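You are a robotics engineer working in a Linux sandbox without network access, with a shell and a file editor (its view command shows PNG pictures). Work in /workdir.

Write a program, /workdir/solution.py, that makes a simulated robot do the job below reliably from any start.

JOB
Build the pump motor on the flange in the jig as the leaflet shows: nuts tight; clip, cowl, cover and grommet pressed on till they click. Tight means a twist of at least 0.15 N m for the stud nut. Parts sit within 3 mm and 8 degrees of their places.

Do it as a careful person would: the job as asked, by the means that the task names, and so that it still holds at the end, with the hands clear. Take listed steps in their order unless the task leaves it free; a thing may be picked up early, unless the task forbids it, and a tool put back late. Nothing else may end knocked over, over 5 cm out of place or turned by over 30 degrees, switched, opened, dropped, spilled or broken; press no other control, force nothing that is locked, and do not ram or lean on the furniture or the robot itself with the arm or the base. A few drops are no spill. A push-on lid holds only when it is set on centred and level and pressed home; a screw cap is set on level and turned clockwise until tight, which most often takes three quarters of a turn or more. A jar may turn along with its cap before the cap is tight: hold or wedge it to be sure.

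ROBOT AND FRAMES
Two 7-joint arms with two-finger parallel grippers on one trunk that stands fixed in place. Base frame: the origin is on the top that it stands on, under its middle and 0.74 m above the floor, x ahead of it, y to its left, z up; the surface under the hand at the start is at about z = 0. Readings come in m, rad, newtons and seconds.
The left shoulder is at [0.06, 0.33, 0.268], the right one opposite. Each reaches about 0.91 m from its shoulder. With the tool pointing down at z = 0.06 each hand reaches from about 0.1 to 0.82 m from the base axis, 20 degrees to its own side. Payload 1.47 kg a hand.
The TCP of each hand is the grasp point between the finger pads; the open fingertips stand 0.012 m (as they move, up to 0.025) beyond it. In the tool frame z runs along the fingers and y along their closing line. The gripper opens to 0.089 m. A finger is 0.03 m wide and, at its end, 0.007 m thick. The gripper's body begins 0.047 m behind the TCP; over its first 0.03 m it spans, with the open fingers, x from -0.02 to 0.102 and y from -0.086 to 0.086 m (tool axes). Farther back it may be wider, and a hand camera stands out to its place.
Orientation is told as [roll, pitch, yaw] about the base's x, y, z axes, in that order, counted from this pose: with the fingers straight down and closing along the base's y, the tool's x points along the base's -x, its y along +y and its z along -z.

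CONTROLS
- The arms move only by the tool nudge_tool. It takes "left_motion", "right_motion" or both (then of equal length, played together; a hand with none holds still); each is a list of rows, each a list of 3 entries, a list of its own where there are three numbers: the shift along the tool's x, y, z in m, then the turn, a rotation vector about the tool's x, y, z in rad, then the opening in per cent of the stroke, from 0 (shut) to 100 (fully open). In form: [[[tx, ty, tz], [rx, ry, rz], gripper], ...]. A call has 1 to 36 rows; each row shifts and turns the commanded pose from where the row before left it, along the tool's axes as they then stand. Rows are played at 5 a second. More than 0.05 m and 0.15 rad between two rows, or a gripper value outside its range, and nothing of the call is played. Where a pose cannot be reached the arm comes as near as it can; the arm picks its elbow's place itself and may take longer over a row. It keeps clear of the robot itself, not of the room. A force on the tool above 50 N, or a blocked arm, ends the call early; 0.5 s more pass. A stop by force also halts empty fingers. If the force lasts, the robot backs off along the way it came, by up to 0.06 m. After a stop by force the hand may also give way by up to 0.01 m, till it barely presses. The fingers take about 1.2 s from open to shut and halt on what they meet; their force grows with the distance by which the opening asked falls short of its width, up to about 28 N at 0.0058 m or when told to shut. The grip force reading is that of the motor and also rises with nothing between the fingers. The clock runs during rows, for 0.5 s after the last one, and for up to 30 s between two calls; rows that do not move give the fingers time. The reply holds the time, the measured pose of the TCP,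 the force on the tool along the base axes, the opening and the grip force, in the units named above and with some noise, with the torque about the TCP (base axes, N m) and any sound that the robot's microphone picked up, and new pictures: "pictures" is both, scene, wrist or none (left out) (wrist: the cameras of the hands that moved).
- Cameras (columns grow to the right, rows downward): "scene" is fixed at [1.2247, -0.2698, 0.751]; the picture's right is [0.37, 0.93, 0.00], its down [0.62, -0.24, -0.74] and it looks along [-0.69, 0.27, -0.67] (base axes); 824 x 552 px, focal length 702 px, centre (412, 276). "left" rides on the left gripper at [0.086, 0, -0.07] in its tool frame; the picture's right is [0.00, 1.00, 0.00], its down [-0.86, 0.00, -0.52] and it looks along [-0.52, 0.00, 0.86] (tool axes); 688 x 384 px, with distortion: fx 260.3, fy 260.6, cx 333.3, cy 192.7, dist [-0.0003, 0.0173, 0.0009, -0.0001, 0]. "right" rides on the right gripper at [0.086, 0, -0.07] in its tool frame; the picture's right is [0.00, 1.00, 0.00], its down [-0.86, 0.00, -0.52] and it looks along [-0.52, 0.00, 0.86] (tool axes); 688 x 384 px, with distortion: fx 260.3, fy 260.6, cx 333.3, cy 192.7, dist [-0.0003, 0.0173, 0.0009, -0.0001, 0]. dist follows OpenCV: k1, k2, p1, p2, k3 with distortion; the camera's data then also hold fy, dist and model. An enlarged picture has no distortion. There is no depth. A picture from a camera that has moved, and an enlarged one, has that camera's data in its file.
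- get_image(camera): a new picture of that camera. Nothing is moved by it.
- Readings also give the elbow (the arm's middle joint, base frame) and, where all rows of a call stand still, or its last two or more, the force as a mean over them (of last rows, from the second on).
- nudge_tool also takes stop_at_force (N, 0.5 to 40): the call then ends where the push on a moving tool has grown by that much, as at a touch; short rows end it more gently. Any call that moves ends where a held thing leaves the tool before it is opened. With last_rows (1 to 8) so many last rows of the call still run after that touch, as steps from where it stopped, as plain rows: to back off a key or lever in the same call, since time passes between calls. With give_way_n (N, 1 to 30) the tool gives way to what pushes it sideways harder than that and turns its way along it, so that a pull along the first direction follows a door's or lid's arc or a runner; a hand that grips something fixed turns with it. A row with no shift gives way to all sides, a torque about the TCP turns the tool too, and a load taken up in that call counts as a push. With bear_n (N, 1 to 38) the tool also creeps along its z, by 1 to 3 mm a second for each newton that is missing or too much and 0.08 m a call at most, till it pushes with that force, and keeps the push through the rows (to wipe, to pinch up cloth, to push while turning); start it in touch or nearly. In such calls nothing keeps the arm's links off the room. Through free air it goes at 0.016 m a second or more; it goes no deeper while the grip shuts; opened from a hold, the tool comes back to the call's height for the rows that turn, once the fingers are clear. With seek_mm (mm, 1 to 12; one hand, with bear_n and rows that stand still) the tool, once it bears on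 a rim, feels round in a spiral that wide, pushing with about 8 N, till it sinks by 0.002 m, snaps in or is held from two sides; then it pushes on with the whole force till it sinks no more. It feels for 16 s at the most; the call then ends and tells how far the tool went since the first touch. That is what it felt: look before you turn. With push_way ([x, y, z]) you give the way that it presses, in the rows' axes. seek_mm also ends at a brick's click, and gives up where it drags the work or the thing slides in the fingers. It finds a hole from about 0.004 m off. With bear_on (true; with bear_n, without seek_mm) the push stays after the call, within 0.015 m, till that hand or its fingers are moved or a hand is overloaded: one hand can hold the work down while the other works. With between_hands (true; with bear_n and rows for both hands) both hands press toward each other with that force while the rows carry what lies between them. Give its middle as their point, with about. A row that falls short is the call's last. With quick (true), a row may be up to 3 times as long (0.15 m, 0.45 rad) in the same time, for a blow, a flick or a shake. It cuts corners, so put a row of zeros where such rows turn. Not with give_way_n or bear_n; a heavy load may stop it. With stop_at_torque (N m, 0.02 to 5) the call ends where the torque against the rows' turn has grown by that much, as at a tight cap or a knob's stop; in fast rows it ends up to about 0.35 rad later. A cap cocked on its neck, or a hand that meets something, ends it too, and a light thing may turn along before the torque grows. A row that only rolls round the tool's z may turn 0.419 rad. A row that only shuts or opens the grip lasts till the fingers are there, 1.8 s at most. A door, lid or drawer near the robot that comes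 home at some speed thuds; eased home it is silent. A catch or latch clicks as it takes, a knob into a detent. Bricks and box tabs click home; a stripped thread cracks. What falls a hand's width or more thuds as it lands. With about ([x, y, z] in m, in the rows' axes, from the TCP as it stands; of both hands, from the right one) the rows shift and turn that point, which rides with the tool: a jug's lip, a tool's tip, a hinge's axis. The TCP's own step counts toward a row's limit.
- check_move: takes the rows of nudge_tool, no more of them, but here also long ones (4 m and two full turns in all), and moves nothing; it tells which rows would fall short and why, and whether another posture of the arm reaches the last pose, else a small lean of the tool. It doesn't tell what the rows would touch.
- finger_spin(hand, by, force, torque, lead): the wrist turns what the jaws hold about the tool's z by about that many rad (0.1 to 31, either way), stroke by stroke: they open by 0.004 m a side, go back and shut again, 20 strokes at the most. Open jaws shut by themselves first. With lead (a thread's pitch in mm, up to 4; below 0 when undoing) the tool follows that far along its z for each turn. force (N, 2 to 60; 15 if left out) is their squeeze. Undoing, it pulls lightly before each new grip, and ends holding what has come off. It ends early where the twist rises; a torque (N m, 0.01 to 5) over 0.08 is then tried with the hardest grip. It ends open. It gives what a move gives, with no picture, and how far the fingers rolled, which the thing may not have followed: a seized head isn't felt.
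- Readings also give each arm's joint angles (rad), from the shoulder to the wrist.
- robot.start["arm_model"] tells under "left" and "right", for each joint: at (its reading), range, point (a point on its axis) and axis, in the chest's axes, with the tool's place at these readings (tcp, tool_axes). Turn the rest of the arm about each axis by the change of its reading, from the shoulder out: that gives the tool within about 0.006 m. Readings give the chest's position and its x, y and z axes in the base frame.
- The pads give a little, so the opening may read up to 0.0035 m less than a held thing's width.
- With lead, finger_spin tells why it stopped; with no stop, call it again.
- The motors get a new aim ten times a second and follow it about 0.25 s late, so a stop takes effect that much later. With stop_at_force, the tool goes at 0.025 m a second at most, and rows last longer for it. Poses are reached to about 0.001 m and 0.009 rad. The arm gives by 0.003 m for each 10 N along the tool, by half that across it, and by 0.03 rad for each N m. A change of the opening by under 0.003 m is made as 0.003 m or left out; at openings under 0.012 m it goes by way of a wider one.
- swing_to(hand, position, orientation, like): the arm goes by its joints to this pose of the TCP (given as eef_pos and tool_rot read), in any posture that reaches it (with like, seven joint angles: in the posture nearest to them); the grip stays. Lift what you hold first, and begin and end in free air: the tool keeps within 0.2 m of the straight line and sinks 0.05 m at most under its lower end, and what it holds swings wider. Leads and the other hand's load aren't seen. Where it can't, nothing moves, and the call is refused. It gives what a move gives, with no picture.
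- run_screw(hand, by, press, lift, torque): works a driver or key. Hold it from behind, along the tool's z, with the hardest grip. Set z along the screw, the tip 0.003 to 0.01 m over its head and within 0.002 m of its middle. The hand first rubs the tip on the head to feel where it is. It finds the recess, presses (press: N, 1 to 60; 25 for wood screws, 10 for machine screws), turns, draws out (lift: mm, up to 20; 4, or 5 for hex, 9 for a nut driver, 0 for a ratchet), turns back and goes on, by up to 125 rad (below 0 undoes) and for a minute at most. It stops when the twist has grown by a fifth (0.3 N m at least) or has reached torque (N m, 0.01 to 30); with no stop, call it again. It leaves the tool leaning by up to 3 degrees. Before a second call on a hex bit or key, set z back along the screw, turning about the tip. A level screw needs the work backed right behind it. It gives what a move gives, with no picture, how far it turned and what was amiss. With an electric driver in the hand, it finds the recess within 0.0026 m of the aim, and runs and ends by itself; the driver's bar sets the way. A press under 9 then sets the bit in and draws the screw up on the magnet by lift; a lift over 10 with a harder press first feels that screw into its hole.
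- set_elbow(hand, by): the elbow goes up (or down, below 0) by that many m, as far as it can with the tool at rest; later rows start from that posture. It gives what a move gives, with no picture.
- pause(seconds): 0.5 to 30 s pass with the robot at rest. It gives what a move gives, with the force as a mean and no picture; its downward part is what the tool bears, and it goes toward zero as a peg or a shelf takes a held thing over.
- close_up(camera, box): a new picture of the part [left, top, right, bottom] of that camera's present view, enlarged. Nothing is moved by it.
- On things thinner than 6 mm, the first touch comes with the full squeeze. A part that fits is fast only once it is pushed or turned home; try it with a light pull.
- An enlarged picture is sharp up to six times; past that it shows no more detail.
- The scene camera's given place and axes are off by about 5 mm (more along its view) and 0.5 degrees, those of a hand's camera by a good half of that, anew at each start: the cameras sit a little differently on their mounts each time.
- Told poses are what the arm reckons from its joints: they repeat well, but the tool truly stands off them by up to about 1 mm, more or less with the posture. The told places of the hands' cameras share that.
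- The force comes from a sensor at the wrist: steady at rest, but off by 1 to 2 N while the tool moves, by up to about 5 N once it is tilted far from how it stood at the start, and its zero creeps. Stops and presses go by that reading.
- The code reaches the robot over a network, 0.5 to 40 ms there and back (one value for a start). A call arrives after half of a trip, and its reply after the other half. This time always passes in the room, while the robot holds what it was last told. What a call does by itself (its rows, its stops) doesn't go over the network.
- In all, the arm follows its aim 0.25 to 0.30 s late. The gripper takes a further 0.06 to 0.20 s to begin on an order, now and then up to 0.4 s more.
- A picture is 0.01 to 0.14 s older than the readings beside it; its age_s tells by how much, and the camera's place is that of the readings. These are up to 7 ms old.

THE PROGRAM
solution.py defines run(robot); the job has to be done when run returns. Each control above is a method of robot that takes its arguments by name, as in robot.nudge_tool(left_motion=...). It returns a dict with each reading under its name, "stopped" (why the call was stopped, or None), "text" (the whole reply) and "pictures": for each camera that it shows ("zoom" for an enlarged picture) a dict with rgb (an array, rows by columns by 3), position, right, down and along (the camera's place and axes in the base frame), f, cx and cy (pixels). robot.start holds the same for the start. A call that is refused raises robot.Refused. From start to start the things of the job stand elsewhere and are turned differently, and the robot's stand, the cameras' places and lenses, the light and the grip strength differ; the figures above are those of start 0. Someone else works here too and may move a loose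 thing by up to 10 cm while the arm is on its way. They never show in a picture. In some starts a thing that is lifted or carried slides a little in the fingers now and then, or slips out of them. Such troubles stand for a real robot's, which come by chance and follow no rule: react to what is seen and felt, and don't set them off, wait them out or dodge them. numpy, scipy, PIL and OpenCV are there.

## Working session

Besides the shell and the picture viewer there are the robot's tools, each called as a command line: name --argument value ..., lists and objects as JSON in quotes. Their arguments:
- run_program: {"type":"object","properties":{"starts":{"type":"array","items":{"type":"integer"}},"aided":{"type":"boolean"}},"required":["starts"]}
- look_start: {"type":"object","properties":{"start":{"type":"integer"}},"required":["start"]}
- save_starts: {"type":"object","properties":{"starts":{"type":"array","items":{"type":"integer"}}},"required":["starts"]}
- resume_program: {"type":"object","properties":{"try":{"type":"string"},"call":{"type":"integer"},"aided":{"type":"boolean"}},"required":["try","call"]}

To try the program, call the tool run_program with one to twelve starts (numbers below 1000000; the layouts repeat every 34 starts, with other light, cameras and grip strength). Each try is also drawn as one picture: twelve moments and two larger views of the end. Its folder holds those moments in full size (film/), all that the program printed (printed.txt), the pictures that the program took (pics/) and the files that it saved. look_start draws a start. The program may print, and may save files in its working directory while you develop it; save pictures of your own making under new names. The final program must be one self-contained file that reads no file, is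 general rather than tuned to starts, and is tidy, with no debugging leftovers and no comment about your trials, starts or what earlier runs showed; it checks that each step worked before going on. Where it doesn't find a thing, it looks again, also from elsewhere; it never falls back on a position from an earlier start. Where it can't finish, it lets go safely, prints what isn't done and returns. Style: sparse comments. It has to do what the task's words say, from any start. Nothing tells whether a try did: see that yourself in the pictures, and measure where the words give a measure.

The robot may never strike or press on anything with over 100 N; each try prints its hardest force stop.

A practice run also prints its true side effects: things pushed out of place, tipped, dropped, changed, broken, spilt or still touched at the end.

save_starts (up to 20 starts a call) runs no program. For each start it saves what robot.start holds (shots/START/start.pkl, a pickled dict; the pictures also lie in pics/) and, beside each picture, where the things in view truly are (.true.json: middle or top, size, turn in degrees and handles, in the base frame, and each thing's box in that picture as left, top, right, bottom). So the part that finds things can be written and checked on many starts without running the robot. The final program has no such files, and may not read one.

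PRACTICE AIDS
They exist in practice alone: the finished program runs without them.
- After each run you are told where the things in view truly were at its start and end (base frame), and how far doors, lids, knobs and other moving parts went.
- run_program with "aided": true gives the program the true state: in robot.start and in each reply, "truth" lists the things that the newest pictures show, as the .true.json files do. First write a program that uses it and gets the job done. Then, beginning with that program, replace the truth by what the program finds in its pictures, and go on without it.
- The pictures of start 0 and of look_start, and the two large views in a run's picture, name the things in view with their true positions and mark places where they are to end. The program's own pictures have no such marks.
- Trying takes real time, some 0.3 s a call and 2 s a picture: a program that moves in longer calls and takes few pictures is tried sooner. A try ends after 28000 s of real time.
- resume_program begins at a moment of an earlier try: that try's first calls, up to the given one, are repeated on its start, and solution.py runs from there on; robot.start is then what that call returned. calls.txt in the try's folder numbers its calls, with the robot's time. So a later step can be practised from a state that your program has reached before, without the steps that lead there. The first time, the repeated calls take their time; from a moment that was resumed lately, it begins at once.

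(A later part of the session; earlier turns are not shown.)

```bash
cd /workdir && cat src/50_hand.py src/70_grips.py src/90_run.py src/05_dev.py
```

```text
# ---------------------------------------------------------------- moving a hand

STROKE = 0.0888
RELEASE = 0.0045


class Trouble(Exception):
    """A step did not work."""


def gap(balls, things):
    """For each set of balls, its least distance from the things, up to 0.05 m."""
    least = np.full(len(balls), 0.05)
    for thing in things:
        near = norm(balls[..., :3] - thing.middle) - balls[..., 3] < thing.size + 0.05
        if near.any():
            np.minimum.at(least, np.nonzero(near)[0], thing.distance(balls[near][:, :3]) - balls[near][:, 3])
    return least


def apart(balls, others):
    return (norm(balls[..., :, None, :3] - others[..., None, :, :3]) - balls[..., :, None, 3] - others[..., None, :, 3]).min((-1, -2))


def placed(balls, poses):
    centres = balls[:, :3] @ poses[:, :3, :3].transpose(0, 2, 1) + poses[:, None, :3, 3]
    return np.concatenate([centres, np.broadcast_to(balls[:, 3:], (*centres.shape[:2], 1))], -1)


def hull_balls(thing):
    """A few balls that hold a thing, in its own frame."""
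    radius, height = thing.shape.radius, thing.shape.height
    if radius < 0.02:
        return grid((0,), (0,), np.linspace(0.8 * radius, height, int(height / radius) + 2), (radius,))
    around = np.arange(12) * np.pi / 6
    ring = np.c_[np.cos(around), np.sin(around)] * (radius - 0.006)
    return np.array([(*xy, z, 0.008) for xy in [*ring, *ring[::2] / 2] for z in (0.006, height - 0.006)])


def line(start, goal, step=0.04):
    swing = turn_vector(start[:3, :3].T @ goal[:3, :3])
    way = goal[:3, 3] - start[:3, 3]
    count = int(np.ceil(max(norm(way) / step, norm(swing) / 0.14, 1)))
    return [frame(start[:3, 3] + way * share, start[:3, :3] @ turn(swing * share)) for share in np.arange(1, count + 1) / count]


class Hand:
    def __init__(self, cell, side):
        self.cell, self.robot, self.side = cell, cell.robot, side
        self.arm = Arm(self.robot.start, side)
        picture = self.robot.start["pictures"][side]
        self.mount, self.camera = Mount(picture), inverse(self.pose) @ picture_pose(picture)
        self.aim, self.asked, self.tare = self.pose, STROKE, np.zeros(6)
        self.held = self.hold = self.width = self.supposed = None
        self.calibrated, self.shunned, self.failed = False, [], []

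    def reading(self, name):
        return np.array(self.cell.readings[f"{self.side}_{name}"])

    @property
    def pose(self):
        return frame(self.reading("eef_pos"), Rotation.from_euler("xyz", self.reading("tool_rot")).as_matrix() @ DOWN)

    @property
    def joints(self):
        return self.reading("joint angles")

    @property
    def opening(self):
        return float(self.reading("opening"))

    @property
    def load(self):
        """Force and torque on the tool, counted from the last zero."""
        return np.r_[self.reading("ft_force"), self.reading("wrist_torque")] - self.tare

    @property
    def other(self):
        return next(hand for hand in self.cell.hands if hand is not self)

    def balls(self, berth=0.0):
        """The balls of the arm and the gripper; those beyond the shoulder are made wider by the berth."""
        joints = self.joints if self.supposed is None else self.supposed
        balls = np.vstack([self.arm.bulk(joints)[0], placed(rough_balls(self.opening), self.arm.poses(joints))[0]])
        balls[:, 3] += berth
        balls[np.nonzero(self.arm.links < 3)[0], 3] -= berth
        return balls

    def heed(self, reply):
        self.cell.readings = reply
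        log(self, reply)  # DEV
        self.cell.listen(reply)
        if self.held:
            self.held.pose = self.pose @ self.hold
            if self.opening < max(0.4 * self.width, self.asked + 0.0008) or "left the tool" in (reply["stopped"] or ""):
                part, self.held, self.aim = self.held, None, self.pose
                self.cell.forget(part)
                self.grip(self.width + RELEASE)
                raise Trouble(f"the {part.name} slipped out of the {self.side} hand")
        return reply["stopped"] or ("out of reach" if "out of reach" in reply["text"] else None)

    def play(self, poses, opening=None, **options):
        """Goes through the poses; tells why it stopped, if it did."""
        self.asked = self.asked if opening is None else float(np.clip(opening, 0, STROKE))
        for begin in range(0, len(poses), 36):
            aims = [self.aim, *poses[begin:begin + 36]]
            steps = [inverse(before) @ after for before, after in zip(aims, aims[1:])]
            rows = [[step[:3, 3].tolist(), turn_vector(step[:3, :3]).tolist(), 100 * self.asked / STROKE] for step in steps]
            rows = sabotage(self, rows, options)  # DEV
            reply = self.robot.nudge_tool(**{f"{self.side}_motion": rows}, **options)
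            self.aim = aims[-1]
            if stopped := self.heed(reply):
                self.aim = self.pose
                return stopped
        return None

    def move(self, *poses, step=0.04, **options):
        """Straight moves from free air, counted from where the hand truly is."""
        if norm(self.aim[:3, 3] - self.pose[:3, 3]) > 0.0006:
            self.aim = self.pose
        stopped = self.play([pose for ends in zip([self.aim, *poses], poses) for pose in line(*ends, step)], **options)
        if stopped:
            raise Trouble(f"the {self.side} hand met something on its way")

    def rise(self, by, step=0.03):
        self.play(line(self.aim, shifted(self.aim, by * UP), step))

    def grip(self, opening):
        if abs(opening - self.asked) > 0.0005 or abs(opening - self.opening) > 0.003:
            self.play([self.aim], opening)

    def zero(self):
        self.tare = self.tare + self.load

    def touch(self, pose, force, step=0.002):
        """Moves towards the pose till it meets something; tells whether it did."""
        self.zero()
        return bool(self.play(line(self.aim, pose, step), stop_at_force=force))

    def press(self, force, floor, steady=False):
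        """Pushes down ever harder, giving way to all sides, till it bears the force, has sunk to the floor or hears a click."""
        give, place, heard, stalled = self.arm.give(self.joints), self.pose[:3, 3], len(self.cell.sounds), 0
        for _ in range(40):
            push, twist = self.load[:3], self.load[5]
            stalled += push[2] > force - 1.5
            easy = steady or norm(push[:2]) < 1 + 0.1 * force and abs(twist) < 0.04
            if stalled > (1 if easy else 3) or self.pose[2, 3] < floor or self.cell.clicked(heard):
                break
            way = give @ (push - min(max(push[2], 0) + 7, force) * UP) + 0.6 * steady * (place - self.pose[:3, 3]) * (1, 1, 0)
            way[2] = max(way[2], floor - self.pose[2, 3] - 0.004)
            self.play([frame(self.aim[:3, 3] + way, turn(np.clip(0.08 * twist, -0.02, 0.02) * UP) @ self.aim[:3, :3])])

    def ease(self):
        """Takes the push off."""
        if norm(self.aim[:3, 3] - self.pose[:3, 3]) > 0.0016:
            self.play(line(self.aim, frame(self.pose[:3, 3], self.aim[:3, :3]), 0.008))

    def seek(self, force):
        """Bears on a rim and feels round for the way down."""
        if not self.play([self.aim] * 2, bear_n=force, seek_mm=2, push_way=(-self.aim[2, :3]).tolist()):
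            self.aim = shifted(self.pose, -self.arm.give(self.joints) @ self.load[:3])
            self.ease()

    def spin(self, by, torque, lead):
        """Screws with the fingers; tells how far they rolled and whether the torque was reached."""
        reply = self.robot.finger_spin(hand=self.side, by=by, force=15, torque=torque, lead=lead)
        stopped = self.heed(reply) or ""
        self.aim, self.asked = self.pose, self.opening
        return float(re.search(r"rolled: (\S+)", reply["text"])[1]), "twist" in stopped

    def gaps(self, joints, opening=None, fingers=True):
        """For each posture, how near the arm, the gripper and its load come to things, the robot and the clutter."""
        arm, links = self.arm.bulk(joints), self.arm.links
        balls = rough_balls(max(self.opening, self.asked) if opening is None else opening)
        if fingers and self.held:
            balls = np.vstack([balls, placed(hull_balls(self.held), self.hold[None])[0]])
        whole = placed(balls, self.arm.poses(joints))
        tool, limbs = whole[:, fingers | (balls[:, 2] < -0.075)], arm[:, links > 2]
        things = [thing for thing in self.cell.everything() if thing is not self.held]
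        robot = np.c_[apart(np.hstack([limbs, whole]), self.other.balls(0.012)), apart(whole, arm[:, links < 3])]
        bottom = (np.hstack([limbs, tool]) @ (0, 0, 1, -1)).min(1)
        shunned = [np.abs(np.atleast_2d(joints) - posture)[:, :6].max(1) / 4 - 0.025 for posture in self.shunned]
        return np.c_[gap(tool, things), gap(limbs, things), gap(arm[:, links == 2], things) + 0.015, robot - 0.008 * (not fingers),
                     bottom + 0.01 - self.cell.clutter * fingers, np.min([np.ones(len(arm)), *shunned], 0)]

    def room(self, joints, opening=None, fingers=True):
        behind = ~self.cell.before_wall(self.arm.poses(joints)[:, :3, 3])
        return self.gaps(joints, opening, fingers).min(1) - behind

    def passable(self, start, goal, ends):
        """Whether the straight way between two postures is free; near the ends it may be as tight as they are."""
        path = np.linspace(start, goal, int(np.abs(goal - start).max() / 0.025) + 3)
        slopes = np.array([0.06, 0.02, 0.02, 0.03, 0.03, 0.06, 0.02])
        needed = np.min([gaps - 0.003 + np.outer(np.abs(path - end)[:, :6].max(1), slopes) for end, gaps in ends], 0)
        return all((self.gaps(path[::every]) > np.minimum(needed[::every], 0.022)).all() for every in (8, 1))

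    def raised(self, joints, by):
        for inward in (0, 0.4, 0.9):
            pose = self.arm.poses(joints)[0]
            way = UP - inward * unit((pose[:3, 3] - self.arm.shoulder) * (1, 1, 0))
            found, good = self.arm.solve(shifted(pose, by * way)[None], joints)
            if good[0] and np.abs(found[0] - joints).max() < 1.2:
                return found[0]
        return joints

    def route(self, goal):
        """Postures by which the goal is reached without touching anything."""
        start = self.joints
        ends = [(end, self.gaps(end)[0]) for end in (start, goal)]
        if self.passable(start, goal, ends):
            return [goal]
        sides = [[[end]] + [[end, over] for over in (self.raised(end, by) for by in (0.05, 0.11, 0.18, 0.27))
                            if over is not end and self.passable(end, over, ends)] for end in (start, goal)]
        for i, j in sorted(np.ndindex(*map(len, sides)), key=sum)[1:]:
            if self.passable(sides[0][i][-1], sides[1][j][-1], ends):
                return sides[0][i][1:] + sides[1][j][::-1]
        chance = self.cell.chance
        for attempt in range(900):
            early, late = paths = [side[int(len(side) * chance.random() ** 2)] for side in sides]
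            share = chance.random(7) if attempt < 60 or attempt % 3 == 2 else attempt % 3
            via = early[-1] + (late[-1] - early[-1]) * share + chance.normal(0, 0.1 + 0.3 * chance.random(), 7) * (1, 1, 0.7, 1, 0.6, 0.6, 1)
            via[1] -= 0.4 * chance.random() * (attempt < 60 or attempt % 3 == 2)
            if self.arm.slack(via) < 0.1 or self.held and self.arm.poses(via)[0, 2, 2] > -0.4 or self.room(via)[0] < 0.012:
                continue
            reached = [self.passable(path[-1], via, ends) for path in paths]
            if all(reached):
                return self.shortened([*early, via, *late[::-1]], ends)
            for side, path, good in zip(sides, paths, reached):
                side += [[*path, via]] * good
        self.shunned.append(goal)
        raise Trouble(f"the {self.side} arm finds no free way")

    def shortened(self, path, ends):
        """The path without its first posture, and without those that can be passed by."""
        if len(path) < 2:
            return []
        farthest = next(i for i in range(len(path) - 1, 0, -1) if i == 1 or self.passable(path[0], path[i], ends))
        return [path[farthest], *self.shortened(path[farthest:], ends)]

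    def swing(self, goal, splits=3):
        """Goes straight to a posture, in halves where the tool would bow out or the robot refuses."""
        start = self.joints
        path = self.arm.poses(np.linspace(start, goal, 9))
        bow = norm(path[:, :3, 3] - np.linspace(path[0, :3, 3], path[-1, :3, 3], 9)).max()
        if bow < 0.12 or not splits:
            angles = Rotation.from_matrix(path[-1, :3, :3] @ DOWN).as_euler("xyz")
            with suppress(self.robot.Refused):
                _n[0] += 1  # DEV
                reply = self.robot.swing_to(hand=self.side, position=path[-1, :3, 3].tolist(),
                                            orientation=angles.tolist(), like=goal.tolist())
                _n[0] -= 1  # DEV
                self.aim = path[-1]
                if self.heed(reply):
                    self.aim = self.pose
                    self.shunned.append(self.joints)
                    raise Trouble(f"the {self.side} arm met something on its way")
                return
            say("refused", goal)  # DEV
        if not splits:
            self.shunned.append(goal)
            raise Trouble(f"the {self.side} arm cannot swing there")
        self.swing((start + goal) / 2, splits - 1)
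        self.swing(goal, splits - 1)

    def travel(self, goal):
        if np.abs(goal - self.joints).max() > 0.004:
            for joints in self.route(goal):
                self.swing(joints)

    def postures(self, poses):
        """For each pose a posture with a level elbow, or else with a swivelled one, and whether there is any."""
        poses = np.array(poses)
        joints, good = self.arm.solve(poses, self.arm.guess(poses, 0.0))
        close = norm(poses[:, :2, 3] - self.arm.shoulder[:2]) < 0.18
        for swivel in (0.5, -0.5, 1.2, -1.2):
            again = ~good & (close | (np.abs(joints[:, 6]) > 2.9) & (abs(swivel) < 1))
            if again.any():
                joints[again], good[again] = self.arm.solve(poses[again], self.arm.guess(poses[again], swivel))
        return joints, good
# ---------------------------------------------------------------- choosing grips

TILTS = (0, 0.26, -0.26, 0.52, -0.5, 0.78, 0.95)
ACROSS_X, ACROSS_Y = np.array([0.5, 1.5]) * np.pi, np.array([0, 1]) * np.pi


@dataclass
class Grip:
    """The part's width there, the fingertips' height over its foot, their place along its y and the opening asked, in mm."""
    width: float
    tip: float
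    sides: tuple = tuple(ALL_ROUND)
    y: float = 0
    merit: float = 0
    shut: float = 0


GRIPS = {
    "bearing": [Grip(26, 3)],
    "stator": [Grip(45, 14, [np.pi / 2], -52, 6), Grip(45, 16, [-np.pi / 2], -50, 3), Grip(62, 49.5, ACROSS_Y, merit=-1),
               Grip(62, 16, np.radians([50, 130, -50, -130]), merit=-3)],
    "rotor": [Grip(9.6, 104)],
    "spacer": [Grip(18, 2)],
    "shield": [Grip(54.4, 12.8)],
    "nut": [Grip(22.2, 9)],
    "seal": [Grip(20, 2, shut=16.5)],
    "fan": [Grip(48.5, 1.8)],
    "clip": [Grip(18, 3)],
    "cowl": [Grip(60, 20)],
    "capacitor": [Grip(20.5, 24)],
    "connector": [Grip(14, 22, ACROSS_X), Grip(20, 20, ACROSS_Y)],
    "cover": [Grip(51.2, 5, ACROSS_X), Grip(33, 5, ACROSS_Y)],
    "grommet": [Grip(18, 6.5)],
}
# For parts that lie anyhow; the height is that at which the pads meet them.
WAISTS = {name: [replace(grip, tip=SHAPES[name].height / 2 / MM) for grip in grips] for name, grips in GRIPS.items()} | {
    "stator": [Grip(62, 30), Grip(62, 14, merit=-1), Grip(62, 48, merit=-1)],
    "rotor": [Grip(32.4, 59), Grip(9.6, 96, merit=-3)],
    "shield": [Grip(60, 9)],
    "nut": [Grip(22.2, 9)],
}


def hold_pose(width, tip, yaw, tilt):
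    """The tool's pose in a part's frame, with the pads' lowest point at the height tip."""
    axes = tool_pose((0, 0, 0), yaw, tilt)[:3, :3]
    corner, touch = (axes @ (-0.011 * share, 0, fingertip(width) - 0.005) for share in (np.sign(tilt), np.clip(tilt / 0.45, -1, 1)))
    return frame((-touch[0], -touch[1], tip + 0.005 - corner[2]), axes)


def clearance(poses, opening, things, rise=0.0):
    """How near the gripper comes to the things at each pose and on the way up from it."""
    lifts = np.linspace(0, rise, int(np.ceil(rise / 0.02)) + 1)
    poses = np.array([shifted(pose, lift * UP) for pose in poses for lift in lifts])
    return gap(placed(gripper_balls(opening), poses), things).reshape(-1, len(lifts)).min(1)


@dataclass
class Reach:
    """A way for a hand to get at a part, or to put one down."""
    hand: Hand
    hold: np.ndarray
    grip: Grip
    opening: float
    pose: np.ndarray
    rise: float
    joints: np.ndarray
    merit: float


def best(options):
    return max(options, key=lambda option: option.merit, default=None)


def approaches(hand, poses, opening, rises):
    """For each pose the least of its rises from which the arm can come down, the posture there and its ease."""
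    poses, rises = np.array(poses), np.broadcast_to(rises, (len(poses), np.shape(rises)[-1]))
    low, good = hand.postures(poses)
    good[good] = hand.room(low[good], opening, fingers=False) > 0.004
    chosen, joints = np.full(len(poses), np.nan), low.copy()
    for rise in rises.T:
        left = np.nonzero(good & np.isnan(chosen))[0]
        if len(left):
            high, reached = hand.arm.solve(np.array([shifted(poses[i], rise[i] * UP) for i in left]), low[left])
            fine = reached & (np.abs(high - low[left]).max(1) < 1) & (hand.room(high, opening) > 0.012)
            for share in (0.33, 0.67):
                fine[fine] = hand.room((low[left] * share + high * (1 - share))[fine], opening, fingers=False) > 0.004
            chosen[left[fine]], joints[left[fine]] = rise[left[fine]], high[fine]
    return chosen, joints, np.minimum(np.minimum(hand.arm.slack(low), hand.arm.slack(joints)), 0.4)


def lowest(poses, opening):
    """The height of the gripper's lowest point at each pose."""
    balls, heights = gripper_balls(opening), np.array(poses)[:, 2]
    return (heights[:, :3] @ balls[:, :3].T - balls[:, 3]).min(1) + heights[:, 3]


def pick_options(cell, hand, part, grip, holds):
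    """Those of the holds with which the hand can take the part where it is."""
    others, width, poses = cell.everything(part), grip.width * MM, part.pose @ np.array(holds)
    untried, options = clearance(poses, width + 0.001, [part]) > -0.0002, []
    for pose in hand.failed:
        untried &= (norm(poses[:, :3, 3] - pose[:3, 3]) > 0.012) | (norm(turn_vector(poses[:, :3, :3] @ pose[:3, :3].T)) > 0.45)
    for spare in (0.012, 0.006):
        least = max(cell.clutter, part.top) + 0.02 - lowest(poses, width + spare)
        rises, joints, ease = approaches(hand, poses, width + spare, least[:, None] + (0, 0.03, 0.07, 0.12))
        for i in np.nonzero(untried & np.isfinite(rises))[0]:
            free = clearance(poses[[i]], width + spare, others, rises[i])[0]
            if free > spare / 6 and clearance(poses[[i]], width + spare, [part], rises[i])[0] > 0.0015:
                seen = in_sight(hand, [shifted(poses[i], 0.03 * UP)], part.middle, others)[0]
                merit = min(free, 0.012) / 0.006 + 2 * ease[i] + 3 * seen - 8 * (rises[i] - least[i]) + 100 * spare + grip.merit
                options.append(Reach(hand, holds[i], grip, width + spare, poses[i], rises[i], joints[i], merit))
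                untried[i] = False
    return options


def upright_holds(grip, tilt):
    return [level(y=grip.y * MM) @ hold_pose(grip.width * MM, grip.tip * MM, side, tilt) for side in grip.sides]


def resting(part, holds, width):
    """For each hold, the tool's pose over a spot where it lets the part go as upright as it can, and how far from upright that is."""
    hull = part.shape.hull
    foot = np.abs(hull[hull[:, 2] < 0.0005, :2]).max(0).min()
    sway = 0.6 * np.arctan2(foot, part.shape.height / 2)
    axes = holds[:, :3, 1] * np.where((np.cross(UP, holds[:, :3, 2]) * holds[:, :3, 1]).sum(1) < 0, -1, 1)[:, None]
    poses, leans = holds.copy(), np.full(len(holds), np.inf)
    for lean in (np.pi, 2.3, np.pi / 2, 1.35, sway, sway / 2, 0):
        swings = Rotation.from_rotvec(lean * axes).as_matrix()
        trial = holds.copy()
        trial[:, :3] = swings @ holds[:, :3]
        trial[:, 2, 3] -= (swings[:, 2] @ hull.T).min(1)
        drop = np.maximum(0.0008 - lowest(trial, width), 0)
        trial[:, 2, 3] += drop
        fine = (drop < 0.003) & (trial[:, 2, 2] < -0.4)
        poses[fine], leans[fine] = trial[fine], lean + 30 * drop[fine]
    return poses, leans


def any_holds(part, grip):
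    """Holds round the part's waist that suit the way it lies, with their merits: the more upright they can set it down, the better."""
    width = grip.width * MM
    uphill = 0 if part.name in PERIODS else heading(part.pose[2, :3])
    aims = np.array([tool_pose((0, 0, grip.tip * MM), side + uphill, tilt) for side in grip.sides for tilt in np.arange(-24, 24) * np.pi / 24])
    slopes = (part.pose @ aims)[:, 2]
    aims = aims[(slopes[:, 2] < -0.42) & (np.abs(slopes[:, 1]) < 0.45)]
    offsets = grid((-0.009, -0.004, 0, 0.004, 0.009), (0.003, 0.006, 0.012))
    holds = (aims[:, None] @ np.array([frame((x, 0, deep - fingertip(width))) for x, deep in offsets])).reshape(-1, 4, 4)
    poses, (rests, leans) = part.pose @ holds, resting(part, holds, width)
    merits = np.tile(60 * offsets[:, 1] - 80 * np.abs(offsets[:, 0]), len(aims)) + grip.merit - 4 * leans
    merits += 1.2 * (-poses[:, 2, 2] - rests[:, 2, 2]) - 2 * np.abs(poses[:, 2, 1])
    merits[lowest(poses, width) < 0.001] = -np.inf
    return holds[np.isfinite(merits)], merits[np.isfinite(merits)]


def free_spots(cell, hand, part):
    """Places on the bench with room all round and within easy reach, the best first."""
    spots = grid(np.arange(0.2, 0.66, 0.025), np.arange(-0.325, 0.33, 0.025), (0,))
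    spots = spots[cell.before_wall(spots)]
    free = np.min([thing.distance(spots + 0.01 * UP) for thing in cell.everything(part)], 0) - part.size
    stretch = np.abs(norm((spots - hand.arm.shoulder)[:, :2]) - 0.45)
    merit = np.minimum(free, 0.07) / 0.015 - norm((spots - part.place)[:, :2]) / 0.15 - (stretch / 0.12) ** 2
    chosen = []
    for spot in spots[free > 0.02][np.argsort(-merit[free > 0.02])]:
        if len(chosen) < 8 and all(norm(spot - other) > 0.06 for other in chosen):
            chosen.append(spot)
    return chosen


def rest_option(cell, hand, part, grip, hold):
    """A way to set the part, held so, down on a free spot."""
    others, opening = cell.everything(part), grip.width * MM + 0.012
    rests, leans = resting(part, hold[None], grip.width * MM)
    for spot in free_spots(cell, hand, part) if np.isfinite(leans[0]) else []:
        poses = np.array([level(*spot, yaw) @ rests[0] for yaw in ALL_ROUND[::2]])
        rises, joints, ease = approaches(hand, poses, opening, cell.clutter + np.array([0.02, 0.05, 0.1]))
        options = []
        for i in np.nonzero(np.isfinite(rises))[0]:
            free = clearance(poses[[i]], opening, others, rises[i])[0]
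            if free > 0.006:
                merit = min(free, 0.03) / 0.015 + 4 * ease[i] - 0.5 * np.abs(joints[i] - hand.joints).max()
                options.append(Reach(hand, hold, grip, opening, poses[i], rises[i], joints[i], merit))
        if options:
            return best(options)
    return None


def shift_option(cell, part):
    """A way to take a part, however it lies, and to set it down on a free spot."""
    batches = []
    for grip in WAISTS[part.name]:
        holds, merits = any_holds(part, grip)
        for rank in np.unique(np.floor(merits)):
            chosen = cell.chance.permutation(np.nonzero(np.floor(merits) == rank)[0])[:200]
            batches.append((rank, grip, holds[chosen]))
    if part.stands:
        batches += [(99 - i, grip, upright_holds(grip, tilt)) for i, tilt in enumerate(TILTS) for grip in GRIPS[part.name]]
    for _, grip, holds in sorted(batches, key=first, reverse=True):
        for hand in cell.ready():
            with cell.other_parked(hand, part.place):
                options = sorted(pick_options(cell, hand, part, grip, holds), key=lambda option: -option.merit)
                for option in options[:4]:
                    if rest_option(cell, hand, part, grip, option.hold):
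                        return option
    return None
def save_state(b):  # DEV
    cell = b.cell; index = len(b.done)  # DEV
    _pickle.dump(dict(index=index, n=_n[0], jig=cell.jig.pose, furniture=(cell.furniture[1].pose, cell.furniture[2].pose), loose=[(t.name, t.pose) for t in cell.loose], built=[(t.name, t.pose) for t in cell.built], scene=vars(cell.scene), hands=[(vars(h.mount), h.camera, h.asked, h.aim) for h in cell.hands], active=cell.active.side, start={k: v for k, v in cell.robot.start.items()}), open("state%02d.pkl" % index, "wb")); say("STATE", index, "call", _n[0], "t", cell.readings["time_s"])  # DEV
def load_state(robot):  # DEV
    d = _pickle.load(open("/workdir/dev/resume.pkl", "rb")); now = robot.start; robot.start = d["start"]; cell = Cell(robot); cell.readings = now; _n[0] = 0  # DEV
    cell.jig = Thing("jig", d["jig"]); cell.furniture = [*leaflet(d["furniture"][0]), Thing("wall", d["furniture"][1], Shape().box((-1500, 1500), (-8, 45), (0, 520)))]  # DEV
    cell.loose, cell.built = ([Thing(*t) for t in d[k]] for k in ("loose", "built")); vars(cell.scene).update(d["scene"]); _n[0] = d["n"]  # DEV
    for h, (m, h.camera, h.asked, h.aim) in zip(cell.hands, d["hands"]): vars(h.mount).update(m); h.calibrated = True; cell.active = h if h.side == d["active"] else cell.active  # DEV
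    b = Builder(cell); b.done = STEPS[:d["index"]]  # DEV
    return b  # DEV
def run(robot):
    builder = Builder(Cell(robot))
    if robot.start["time_s"] > 0: builder = load_state(robot); builder.cell.get_to_know = lambda: None  # DEV
    try:
        builder.cell.get_to_know()
        builder.build()
        print("The pump motor is built.")
    except (Trouble, robot.Refused) as trouble:
        left = [step.label for step in STEPS if step not in builder.done] or ["pressing the catches home again"]
        print(f"Stopped: {trouble}. Not done: {', '.join(left)}.")
    if builder.cell.active:
        builder.leave()
    say("END", builder.cell.readings["time_s"], loud=True)  # DEV
import time as _time, pickle as _pickle, os as _os, sys as _sys  # DEV
_t0 = _time.time(); _n = [0]; _fits = []; _pics = []; _out = [None]  # DEV
def say(*a, loud=False):  # DEV
    if _out[0] is None: _out[0] = open("log.txt", "w")  # DEV
    with np.printoptions(suppress=True, linewidth=200):  # DEV
        for f in [_out[0]] + [_sys.stdout] * loud: print("[%d %.0fs]" % (_n[0], _time.time() - _t0), *[np.round(x, 2) if isinstance(x, (float, np.ndarray, np.floating)) else x for x in a], flush=True, file=f)  # DEV
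def log(hand, r):  # DEV
    _n[0] += 1  # DEV
    extra = [l for l in r["text"].split("\n") if not any(l.startswith(k) for k in ("time_s", "left_", "right_", "chest", "hardest", "stops so")) and "joints allow" not in l]  # DEV
    say("    ", hand.side[0], "t %.1f" % r["time_s"], "p", hand.pose[:3, 3] / MM, "err", (hand.pose[:3, 3] - hand.aim[:3, 3]) / MM, "a", np.degrees(turn_vector(hand.pose[:3, :3] @ hand.aim[:3, :3].T)).round(1), "F", hand.reading("ft_force"), "w %.1f/%.0fN" % (hand.opening / MM, hand.reading("finger_force")), "T", hand.reading("wrist_torque"), "q", hand.joints[[2, 6]], *extra)  # DEV
def keep(cell, view, hand):  # DEV
    _n[0] += 1; _pics.append(_n[0]); _pickle.dump(_pics, open("pics.pkl", "wb")); view.number = _n[0]; view.side = hand.side if hand else "scene"; view.tool = (hand.pose, hand.opening) if hand else None  # DEV
def note(tag, view, thing, support, screens=(), more={}):  # DEV
    _fits.append(dict(more, tag=tag, number=view.number, told=view.told, bench=view.mount.bench, tool=view.tool, side=view.side, camera=view.pose, name=thing.name, pose=thing.pose, support=support, screens=[(s.name, s.pose, s.shape.tubes, s.shape.boxes) for s in [*screens, *view.screens] if s is not thing and view.may_hide(s, thing)]))  # DEV
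    _pickle.dump(_fits, open("fits.pkl", "wb"))  # DEV
_drops = {}  # DEV
def sabotage(hand, rows, options):  # DEV
    return rows  # DEV
```

```bash
cd /workdir && cat src/60_cell.py; cat dev/t9.py dev/t7.py dev/fake.py
```

```text
# ---------------------------------------------------------------- the bench and what is on it

SURE = 0.33


def tool_pose(place, yaw, tilt=0.0):
    """Fingers down, the camera towards yaw; a tilt leans the fingers that way."""
    return frame(place, turn((0, 0, yaw + np.pi)) @ DOWN @ turn((0, tilt, 0)))


def heading(way):
    return np.arctan2(way[1], way[0])


def in_sight(hand, poses, point, things):
    eyes = (np.array(poses) @ hand.camera)[:, :3, 3]
    sight = eyes[:, None] + (point - eyes)[:, None] * np.linspace(0.3, 0.95, 16)[:, None]
    return gap(np.concatenate([sight, 0 * sight[..., :1]], -1), things) > 0.003


class Cell:
    def __init__(self, robot):
        self.robot, self.readings, self.sounds = robot, robot.start, []
        self.scene, self.chance = Mount(robot.start["pictures"]["scene"]), np.random.default_rng(0)
        self.hands = [Hand(self, side) for side in ("left", "right")]
        self.mast, self.furniture, self.jig, self.active = mast(), [], None, None
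        self.loose, self.built, self.lost = [], [], []

    def listen(self, reply):
        self.sounds += re.findall("snap|click|pop", " ".join(re.findall("heard:.*", reply["text"])))

    def clicked(self, since):
        """Whether something has clicked since then, and nothing has come undone after it."""
        return len(self.sounds) > since and self.sounds[-1] != "pop"

    def standing(self, but=None):
        left_out = [but, None, *(hand.held for hand in self.hands)]
        return [thing for thing in [self.jig, *self.built, *self.loose] if thing not in left_out]

    def everything(self, but=None):
        return [*self.mast, *self.furniture, *self.standing(but)]

    @property
    def clutter(self):
        """The height of the tallest loose thing, seen or not: the hands travel above it."""
        used = [thing.name for thing in [self.jig, *self.built, *(hand.held for hand in self.hands)] if thing]
        return max(shape.height for name, shape in SHAPES.items() if used.count(name) < COUNTS[name])

    def forget(self, part):
        """Takes a part off the map, to be looked for where it last was."""
        self.loose.remove(part)
        self.lost.append(part)

    def forgive(self):
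        """Allows the postures and grips that have failed to be tried again."""
        for hand in self.hands:
            hand.shunned, hand.failed = [], []

    def ready(self):
        return sorted((hand for hand in self.hands if hand.calibrated), key=lambda hand: hand is not self.active)

    def look(self, hand=None, point=None, radius=None):
        """A picture by the hand's camera, or by the scene camera: all of it, or so far round a point."""
        camera, mount = (hand.side, hand.mount) if hand else ("scene", self.scene)
        whole = View(self.robot.start["pictures"][camera], mount)
        if hand:
            whole.told = hand.pose @ hand.camera
        centre, half = whole.size / 2, whole.size / 2
        if point is not None:
            way = unit(point - whole.eye) @ whole.pose[:3, :3]
            half = half * np.clip(radius * whole.scale(point) / max(way[2], 0.5) / half[1], 1 / 6, 1)
            centre = np.clip(whole.pixels(point), half, whole.size - half)
        reply = self.robot.close_up(camera=camera, box=[int(round(x)) for x in (*(centre - half), *(centre + half))])
        self.listen(reply)
        view = View(reply["pictures"]["zoom"], mount)
        view.screens = list(self.mast)
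        view.balls = np.vstack([each.balls() for each in self.hands if each is not hand])
        if hand:
            view.screens.append(Thing("gripper", hand.pose, gripper_shape(hand.opening)))
            view.balls = np.vstack([view.balls, hand.arm.bulk(hand.joints)[0, hand.arm.links < 2]])
        keep(self, view, hand)  # DEV
        return view

    def look_at(self, hand, thing, margin=0.006):
        return self.look(hand, thing.middle, thing.size + margin)

    def on_bench(self, view, but=None):
        """The setting of a thing that stands free on the bench."""
        return Setting(view, view.robot | view.covered(self.standing(but), 1) | view.covered(self.furniture[:2], 4))

    # ------------------------------------------------------------ sharing the room

    def before_wall(self, points):
        return carry(inverse(self.furniture[2].pose), points)[..., 1] < 0

    def parking(self, hand, away_from):
        """Postures on the arm's own side that keep it far from the jig and from a place, the best first."""
        column = np.array([(*place[:2], z, 0.0) for place in (self.jig.place, away_from) for z in (0.15, 0.25, 0.35, 0.45)])
        side, foot = np.sign(hand.arm.shoulder[1]), hand.arm.shoulder * (1, 1, 0)
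        poses = [tool_pose(foot + (reach * np.cos(a), reach * np.sin(a), 0.37), a + roll)
                 for a in side * np.arange(-0.3, 2.0, 0.15) for reach in (0.22, 0.27, 0.34) for roll in (1.57, -1.57)]
        joints, good = hand.postures(poses)
        swivelled = [(a - swivel, 0, swivel, 1.7, 0, np.pi - 1.7, 1.57)
                     for a in side * np.sign(hand.arm.axes[0, 2]) * np.arange(-0.3, 1, 0.15) for swivel in (-1.5, -0.8, 0.8, 1.5)]
        joints = np.vstack([hand.joints, joints[good], swivelled])
        tools, arm, links = hand.arm.poses(joints), hand.arm.bulk(joints), hand.arm.links
        balls = np.concatenate([arm[:, links > 2], placed(rough_balls(STROKE), tools)], 1)
        merit = np.minimum(apart(balls, column), 0.3) + 3 * np.minimum(apart(arm[:, links == 2], column), 0.1)
        merit += 12 * np.minimum(hand.room(joints, STROKE), 0.025)
        merit -= 0.015 * np.abs(joints - hand.joints).max(1) + 0.02 * (np.arange(len(joints)) > 0)
        merit -= (side * tools[:, 1, 3] < 0.2) | (tools[:, 2, 3] < 0.3)
        return joints[np.argsort(-merit)[:6]]

    def park(self, hand, away_from):
        for joints in self.parking(hand, away_from):
            with suppress(Trouble):
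                return hand.travel(joints)

    def activate(self, hand, place):
        """Gives this hand the room: the other is folded away."""
        self.park(hand.other, place)
        self.active = hand

    @contextmanager
    def other_parked(self, hand, place):
        """For planning: takes the other arm as folded away."""
        hand.other.supposed = self.parking(hand.other, place)[0]
        try:
            yield
        finally:
            hand.other.supposed = None

    def visit(self, hand, poses, place):
        """Takes the open hand to each of the poses round a place that it can get to."""
        with self.other_parked(hand, place):
            joints, good = hand.postures(poses)
            joints = joints[good & (hand.room(joints, STROKE) > 0.012)]
        order = np.argsort(joints[:, 6])
        for goal in joints[order[::-1] if hand.joints[6] > 0 else order]:
            self.activate(hand, place)
            try:
                hand.travel(goal)
            except Trouble:
                continue
            if hand.opening < 0.07:
                hand.grip(STROKE)
            yield hand

    # ------------------------------------------------------------ getting to know the place

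    def first_look(self):
        """Finds the jig roughly; where it does not show, the hands rise and turn to look about."""
        views = []
        for rise, roll in ((0, 0), (0.19, 0), (0, 2.1), (0, 2.1)):
            for hand in self.hands if rise or roll else []:
                goal = hand.raised(hand.joints, rise)
                goal[6] = np.clip(wrap(goal[6] + roll), -2.9, 2.9)
                with suppress(Trouble):
                    hand.swing(goal)
            latest = [self.look(hand) for hand in (None, *self.hands)]
            views += latest
            found = [item for view in latest for item in spot(Setting(view, view.robot), "jig", np.array([0.45, 0, 0.5]))]
            score, jig = max(found, key=first, default=(0, None))
            say("first look", score, jig and jig.place)  # DEV
            if score > 0.62:
                self.jig = jig
                return views
        raise Trouble("the jig is not to be seen")

    def map_furniture(self, views):
        sheet = find_leaflet(views, self.jig)
        self.furniture = [*leaflet(sheet), find_wall(views, sheet)]
        say("leaflet", sheet[:2, 3], np.degrees(yaw_of(sheet)), "wall", (inverse(sheet) @ self.furniture[2].pose)[1, 3])  # DEV

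    def calibrate(self, hand, back):
        """Finds the jig and the camera's true seat from views on all sides."""
        outward = heading(self.jig.place - hand.arm.shoulder)
        poses = [tool_pose(self.jig.place, outward + roll) @ frame((x, y, z - back))
                 for roll, x, y, z in ((0.6, 0, 0.04, 0), (1.9, -0.02, -0.04, 0), (3.14, 0, 0, -0.055),
                                       (-1.9, 0.02, 0.04, 0), (-0.6, 0, -0.04, 0))]
        close, wide = [], []
        for _ in self.visit(hand, poses, self.jig.place):
            close.append(self.look(hand, self.jig.place + 0.05 * UP, 0.08))
            wide.append(self.look(hand))
        if len(close) < 3:
            return wide
        hand.mount.learn_bench(np.vstack([view.rgb for view in wide]))
        jig, hand.mount.pose = Thing("jig", self.jig.pose), frame()
        if not hand.other.calibrated:
            jig = max((settle(Setting(view, view.robot), jig, 0.025) for view in wide), key=first)[1]
        for search in (0.008, 0.002):
            support = fit(jig, close, freedom(5, 0.05, 0.01, 3), search, mount_leeway=freedom(3, 3, 0.4, 0.4))
            if not hand.other.calibrated:
                turned = [Thing("jig", jig.pose @ level(yaw=i * np.pi / 2)) for i in range(4)]
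                jig = max(turned, key=lambda trial: fit(trial, close, freedom(1, 0.05, 0.01, 0.5), 0))
        say("calibrated", hand.side, len(close), support, jig.place / MM, np.degrees(yaw_of(jig.pose)), hand.mount.pose[:3, 3] / MM, turn_vector(hand.mount.pose[:3, :3]) / MM)  # DEV
        if support > 0.45:
            self.jig, hand.calibrated = jig, True
        return wide

    def get_to_know(self):
        views = self.first_look()
        self.map_furniture(views)
        for back in (0.175, 0.21, 0.25):
            for hand in sorted(self.hands, key=lambda hand: -norm(hand.arm.shoulder - self.jig.place)):
                if not hand.calibrated:
                    views += self.calibrate(hand, back)
                    self.map_furniture(views)
        if not self.ready():
            raise Trouble("the jig cannot be measured")
        for hand in self.lookouts():
            self.scan(hand)
            if not self.missing():
                break
        say("survey", self.missing(), loud=True)  # DEV

    # ------------------------------------------------------------ finding the parts

    def missing(self):
        known = [thing.name for thing in [self.jig, *self.built, *self.loose]]
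        return [name for name in SHAPES if known.count(name) < COUNTS[name]]

    @property
    def area(self):
        return np.r_[self.jig.place[:2], 0.68]

    def lookouts(self, near=None):
        """Brings a camera to one place after another; None stands for the scene camera."""
        yield self.active
        rings = [(self.jig.place, radius) for radius in (0, 0.22, 0.38)]
        for place, radius in rings if near is None else [(near * (1, 1, 0), 0), *rings]:
            for hand in self.ready()[:2 if radius else 1]:
                turns = ALL_ROUND[2::3 if radius else 6] + heading(place - hand.arm.shoulder)
                poses = [tool_pose(place + (radius * np.cos(a), radius * np.sin(a), 0.3 - radius / 5), a + np.pi * (radius < 0.3))
                         for a in turns]
                yield from self.visit(hand, poses, place)
                yield None

    def confirm(self, hand, thing, reach, sure=SURE):
        """Looks closely at a thing, corrects its pose and tells whether it is there."""
        view, others = self.look_at(hand, thing, reach + 0.004), self.standing(thing)
        if thing.stands:
            setting, leeway = self.on_bench(view, thing), freedom(5, 0.4, 0.01, 5)
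        else:
            setting, leeway, sure = setting_for(view, thing.name, others), freedom(1.5, 0.4, 1, 1), 0.6 * sure
        trials = [(thing.pose, reach), (likeness(setting, thing, reach)[1], 0.003)]
        found = [rated([setting], Thing(thing.name, pose), leeway, search, others) for pose, search in trials]
        score, seen = best_rated([setting], found, leeway, others)
        note("confirm", view, seen, score, others, dict(prior=thing.pose, reach=reach))  # DEV
        say("  confirm", thing.name, round(score, 2), seen.place / MM, "moved", (seen.place - thing.place) / MM, round(np.degrees(wrap(yaw_of(seen.pose) - yaw_of(thing.pose))), 1))  # DEV
        if score > sure:
            thing.pose = seen.pose
        return score > sure

    def scan(self, hand):
        """Adds the missing things that this camera sees standing on the bench."""
        setting = self.on_bench(self.look(hand))
        found = [item for name in self.missing() for item in spot(setting, name, self.area, COUNTS[name] + 3)]
        for score, thing in sorted(found, key=first, reverse=True):
            free = all(other.distance(thing.middle[None])[0] > 0.004 for other in self.standing())
            if score > 0.45 and free and self.before_wall(thing.place) and thing.name in self.missing():
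                say("  try", thing.name, round(score, 2))  # DEV
                if self.confirm(hand, thing, 0.006):
                    self.loose.append(thing)

    def viewpoints(self, hand, point):
        """Up to three poses from which the hand sees the point well, from different sides."""
        poses = np.array([tool_pose(point, yaw, tilt) @ frame((0.015, 0, -back)) for yaw in ALL_ROUND[::2] + self.chance.random()
                          for tilt in (0, -0.25, 0.45, 0.85) for back in (0.09, 0.14, 0.2, 0.27)])
        with self.other_parked(hand, point):
            joints, good = hand.postures(poses)
            good[good] = hand.room(joints[good], STROKE) > 0.016
        ways = (poses @ hand.camera)[:, :3, 3] - point
        merit = in_sight(hand, poses, point, self.everything()) - 3 * norm(ways) - 0.05 * np.abs(joints - hand.joints).max(1)
        spread, chosen = np.full(len(poses), 0.8), []
        while len(chosen) < 3 and (good & (spread > 0.2)).any():
            chosen.append(np.argmax(merit + spread - 9 * ~(good & (spread > 0.2))))
            spread = np.minimum(spread, norm(unit(ways) - unit(ways[chosen[-1]])))
        return poses[chosen]

    def examine(self, name, point, reach, hints=()):
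        """Looks at a place from several sides, and adds the part to the map if it lies there, in whichever way."""
        views = []
        for hand in self.ready():
            poses = self.viewpoints(hand, point)
            if len(poses) > 1 and len(views) < 2:
                views = [self.look(hand, point, SHAPES[name].size + reach) for _ in self.visit(hand, poses, point)]
        if len(views) < 2:
            return False
        score, part = identify(views, name, point, self.standing(), hints)
        say("examine", name, point / MM, "score", score, part.middle / MM, "lean", np.degrees(lean_of(part.pose)), "bottom", part.bottom / MM, loud=True)  # DEV
        for view in views: note("examine", view, part, score, self.standing(), dict(point=point, hints=hints, things=[(t.name, t.pose) for t in self.standing()]))  # DEV
        if score < 0.8 * SURE or any(other.name == name and norm(other.middle - part.middle) < 0.007 for other in self.standing()):
            return False
        if name in EITHER_WAY_UP and part.pose[2, 2] < 0:
            part = centred(name, part.middle, part.pose[:3, :3] @ DOWN)
        if lean_of(part.pose) < 0.08 and part.bottom < 0.0025:
            part.pose = level(*part.place[:2], 0, yaw_of(part.pose))
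        self.loose.append(part)
        return True

    def hunt(self, name, near=None):
        """Looks for a part that has fallen or been moved, first near a point, till it is found."""
        tried = []
        for hand in self.lookouts(near):
            view, things = self.look(hand), self.standing()
            setting = setting_for(view, name, things)
            setting.masked |= view.covered(self.furniture[:2], 4)
            points = patches(setting, name, self.area, 6)
            found = [glimpse([setting], name, landing(view, point, name, things), 0.6 * SHAPES[name].size) for point in points]
            say("  hunt", name, [(round(float(s), 2), *(t.middle / MM).round().astype(int).tolist()) for s, t in sorted(found, key=first, reverse=True)[:4]])  # DEV
            for score, thing in sorted(found, key=first, reverse=True)[:2]:
                fresh = sum(norm(thing.middle - point) < 0.025 for point in tried) < 1 + (score > 0.65)
                if score > 0.42 and fresh and self.before_wall(thing.middle) and len(tried) < 12:
                    tried.append(thing.middle)
                    if self.examine(name, thing.middle, 0.022):
                        return
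from fake import *
np.set_printoptions(suppress=True,linewidth=200,precision=2)
i,name=int(sys.argv[1]),sys.argv[2]
c=world(i); b=Builder(c)
for h in c.hands: h.calibrated=True
c.active=c.hands[0]
for st in STEPS:
    if st.name==name: break
    if st.label.startswith('tight'): continue
    p=next(p for p in c.loose if p.name==st.name); c.forget(p); p.pose=b.seat(st); c.built.append(p)
p=next(p for p in c.loose if p.name==name); c.loose=[p]
places=[p.place[:2].copy()]+[np.array([.06,-.33])+r*np.array([np.cos(a),np.sin(a)]) for r in (.102,.125) for a in np.radians([-90,-45,0,45,90,135])]+[.087*np.array([np.cos(a),np.sin(a)]) for a in np.radians([0,-45,-90])]
for xy in places:
    p.pose=level(*xy,0,.3); t0=time.time()
    r=b.plan(st,p); how='plan'
    if not r: r=shift_option(c,p); how='shift'
    print(xy.round(3),how,r and (r.hand.side,'tilt %.0f'%np.degrees(np.pi-lean_of(r.pose)),'rise %.2f'%r.rise,r.joints),'%.0fs'%(time.time()-t0),flush=True)
from fake import *
for i in map(int,sys.argv[1:]):
    c=world(i); b=Builder(c); out=[]; t=time.time()
    for h in c.hands: h.calibrated=True
    try:
        c.activate(c.hands[0],c.jig.place); c.activate(c.hands[1],c.jig.place)
        for st in STEPS:
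            if st.label.startswith('tight'): continue
            ps=sorted([p for p in c.loose if p.name==st.name],key=lambda p:norm(p.place-c.jig.place))
            if not ps: out.append(st.name+':none'); c.built.append(Thing(st.name,b.seat(st))); continue
            p=ps[0]; t1=time.time(); r=b.plan(st,p)
            if not r:
                got=shift_option(c,p)
                if got: out.append(f'{st.name}:move{p.place[:2].round(2)} t%.0f w%.0f/%.0f'%(np.degrees(np.pi-lean_of(got.pose)),got.grip.width,got.grip.tip))
                else: out.append(f'{st.name}:NO{p.place[:2].round(2)}')
                r=got
            else:
                tl=np.degrees(np.pi-lean_of(r.pose))
                if tl>1: out.append('%s t%.0f'%(st.name,tl))
            if time.time()-t1>8: out.append('%s slow %.0f'%(st.name,time.time()-t1))
            if r:
                h=r.hand
                try:
                    c.activate(h,p.place); h.grip(r.opening); h.travel(r.joints)
                    h.move(r.pose); h.grip(r.grip.width*MM); h.held,h.hold,h.width=p,inverse(h.pose)@p.pose,h.opening; h.asked=0; b.taken=r
                    heed=h.heed
                    def hd(reply,h=h):
                        c.readings=reply; reply[h.side+'_opening']=h.width if h.held else reply[h.side+'_opening']
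                        if h.held: h.held.pose=h.pose@h.hold
                    h.heed=hd
                    h.rise(0.02); b.withdraw(h)
                    pr=b.place_option(h,st,p,r.grip,inverse(h.hold))
                    if pr:
                        n=c.robot.n; mv=h.move; used=[]
                        h.move=lambda *a,**k:(used.append(len(a)),mv(*a,**k))
                        z=h.pose[2,3]; b.bring(pr,b.line_up(st,st.entry+22)@pr.hold); del h.move
                        if used[0]==1 and pr.pose[2,3]+pr.rise-z>.03: out.append(st.name+':direct')
                        h.move(pr.pose)
                    h.held=None; h.asked=h.opening; p.pose=b.seat(st)
                    if pr:
                        op,tip=(.033,.009) if st.name=='nut' else (st.span*MM,p.shape.height)
                        b.come_over(h,st,p,op,tip)
                    b.withdraw(h)
                except Trouble as e: out.append(f"{st.name}:{e} {__import__('traceback').extract_tb(e.__traceback__)[1].name} held={bool(h.held)} {h.joints.round(2)}->{h.shunned[-1].round(2)}"); h.held=None; h.shunned.clear()
            c.loose.remove(p); p.pose=b.seat(st); c.built.append(p)
    except Trouble as e: out.append(str(e))
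    print(i,'%.0fs'%(time.time()-t),c.robot.n,out,flush=True)
import lib; from lib import *
from t3 import tpose
import os
lib._out[0]=open(os.devnull,'w')
room=pickle.load(open('/workdir/dev/room.pkl','rb'))
class Fake:
    class Refused(Exception): pass
    def __init__(s,i): s.start=start(i); s.r=dict(s.start,text='',stopped=None); s.arms={k:Arm(s.start,k) for k in ('left','right')}; s.n=0
    def put(s,h,q):
        T=s.arms[h].poses(q)[0]; s.r=dict(s.r); s.r[h+'_joint angles']=list(q); s.r[h+'_eef_pos']=T[:3,3]; s.r[h+'_tool_rot']=Rotation.from_matrix(T[:3,:3]@DOWN).as_euler('xyz'); return s.r
    def swing_to(s,hand,position,orientation,like): s.n+=1; return s.put(hand,np.array(like))
    def nudge_tool(s,left_motion=None,right_motion=None,**k):
        h='left' if left_motion else 'right'; q=np.array(s.r[h+'_joint angles']); T=s.arms[h].poses(q)[0]
        for t,r,g in left_motion or right_motion:
            T=stepped(T,np.r_[t,r]); q=s.arms[h].solve(T[None],q)[0][0]; s.r[h+'_opening']=g/100*STROKE
        return s.put(h,q)
def world(i,parts=True):
    c=Cell(Fake(i)); J,L,W=room[i]; J=min((J@level(yaw=k*np.pi/2) for k in range(4)),key=lambda T:abs(wrap(yaw_of(T)-yaw_of(L))))
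    c.jig=Thing('jig',J); c.furniture=[*leaflet(L),Thing('wall',W,Shape().box((-1500, 1500), (-8, 45), (0, 520)))]
    if parts: c.loose=[Thing(*tpose(t)) for t in truth(i)]
    return c
```

```bash
cd /workdir/dev && (timeout 560 python3 t7.py 10 11 12 13 16 17 8 0 1 2 > /tmp/t7a.txt 2>&1 &) ; timeout 560 python3 t7.py 14 15 18 19 3 4 5 6 7 9 > /tmp/t7b.txt 2>&1; sleep 5; cat /tmp/t7a.txt /tmp/t7b.txt
```

```text
10 25s 71 ['clip:move[0.07 0.06] t52 w18/6', 'cowl t15', 'cover t15', 'grommet:none']
11 19s 73 ['connector t30', 'grommet:none']
12 23s 73 ['stator:move[0.84 0.03] t45 w62/50', 'bearing t15', 'clip:move[ 0.03 -0.23] t29 w18/3', 'grommet:none']
13 22s 68 ['rotor t30', 'spacer t15', 'nut t15', 'connector:move[ 0.88 -0.27] t60 w14/19', 'grommet:none']
16 23s 74 ['bearing:move[ 0.84 -0.04] t45 w26/3', 'clip t15', 'capacitor:move[ 0.92 -0.2 ] t45 w20/24', 'grommet:none']
17 25s 75 ['spacer:move[ 0.47 -0.22] t45 w18/2', 'nut t15', 'seal t15', 'grommet:none']
8 28s 71 ['connector:direct', 'cover:move[ 0.17 -0.3 ] t15 w33/5', 'cover:the left arm finds no free way travel held=False [-0.15 -0.86  0.    2.31  0.    1.69 -1.57]->[1.33 0.68 0.   1.55 0.33 0.85 1.7 ]', 'grommet:none']
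0 23s 79 ['cowl:move[0.86 0.03] t45 w60/20', 'cover t15', 'grommet:none']
1 19s 66 ['stator t30', 'grommet:none']
14 22s 75 ['rotor:move[0.08 0.02] t30 w32/59', 'fan t15', 'connector t30', 'grommet:none']
15 17s 75 ['capacitor t15', 'capacitor:direct', 'grommet:none']
18 19s 67 ['fan:move[0.88 0.08] t45 w48/2', 'connector t15', 'grommet:none']
19 20s 72 ['cowl t15', 'grommet:none']
3 23s 67 ['bearing t15', 'nut t15', 'cowl t15', 'grommet:none']
4 22s 65 ['connector:direct', 'grommet:none']
5 24s 70 ['stator:move[ 0.82 -0.28] t45 w45/16', 'seal t15', 'capacitor t30', 'grommet:none']
6 22s 77 ['bearing t15', 'clip t30', 'cowl:move[ 0.87 -0.03] t45 w60/20', 'connector t15', 'grommet:none']
7 22s 77 ['seal t15', 'cowl t30', 'cover:move[ 0.85 -0.07] t45 w51/5', 'grommet:none']
9 21s 69 ['fan:move[0.89 0.1 ] t45 w48/2', 'grommet:none']
```

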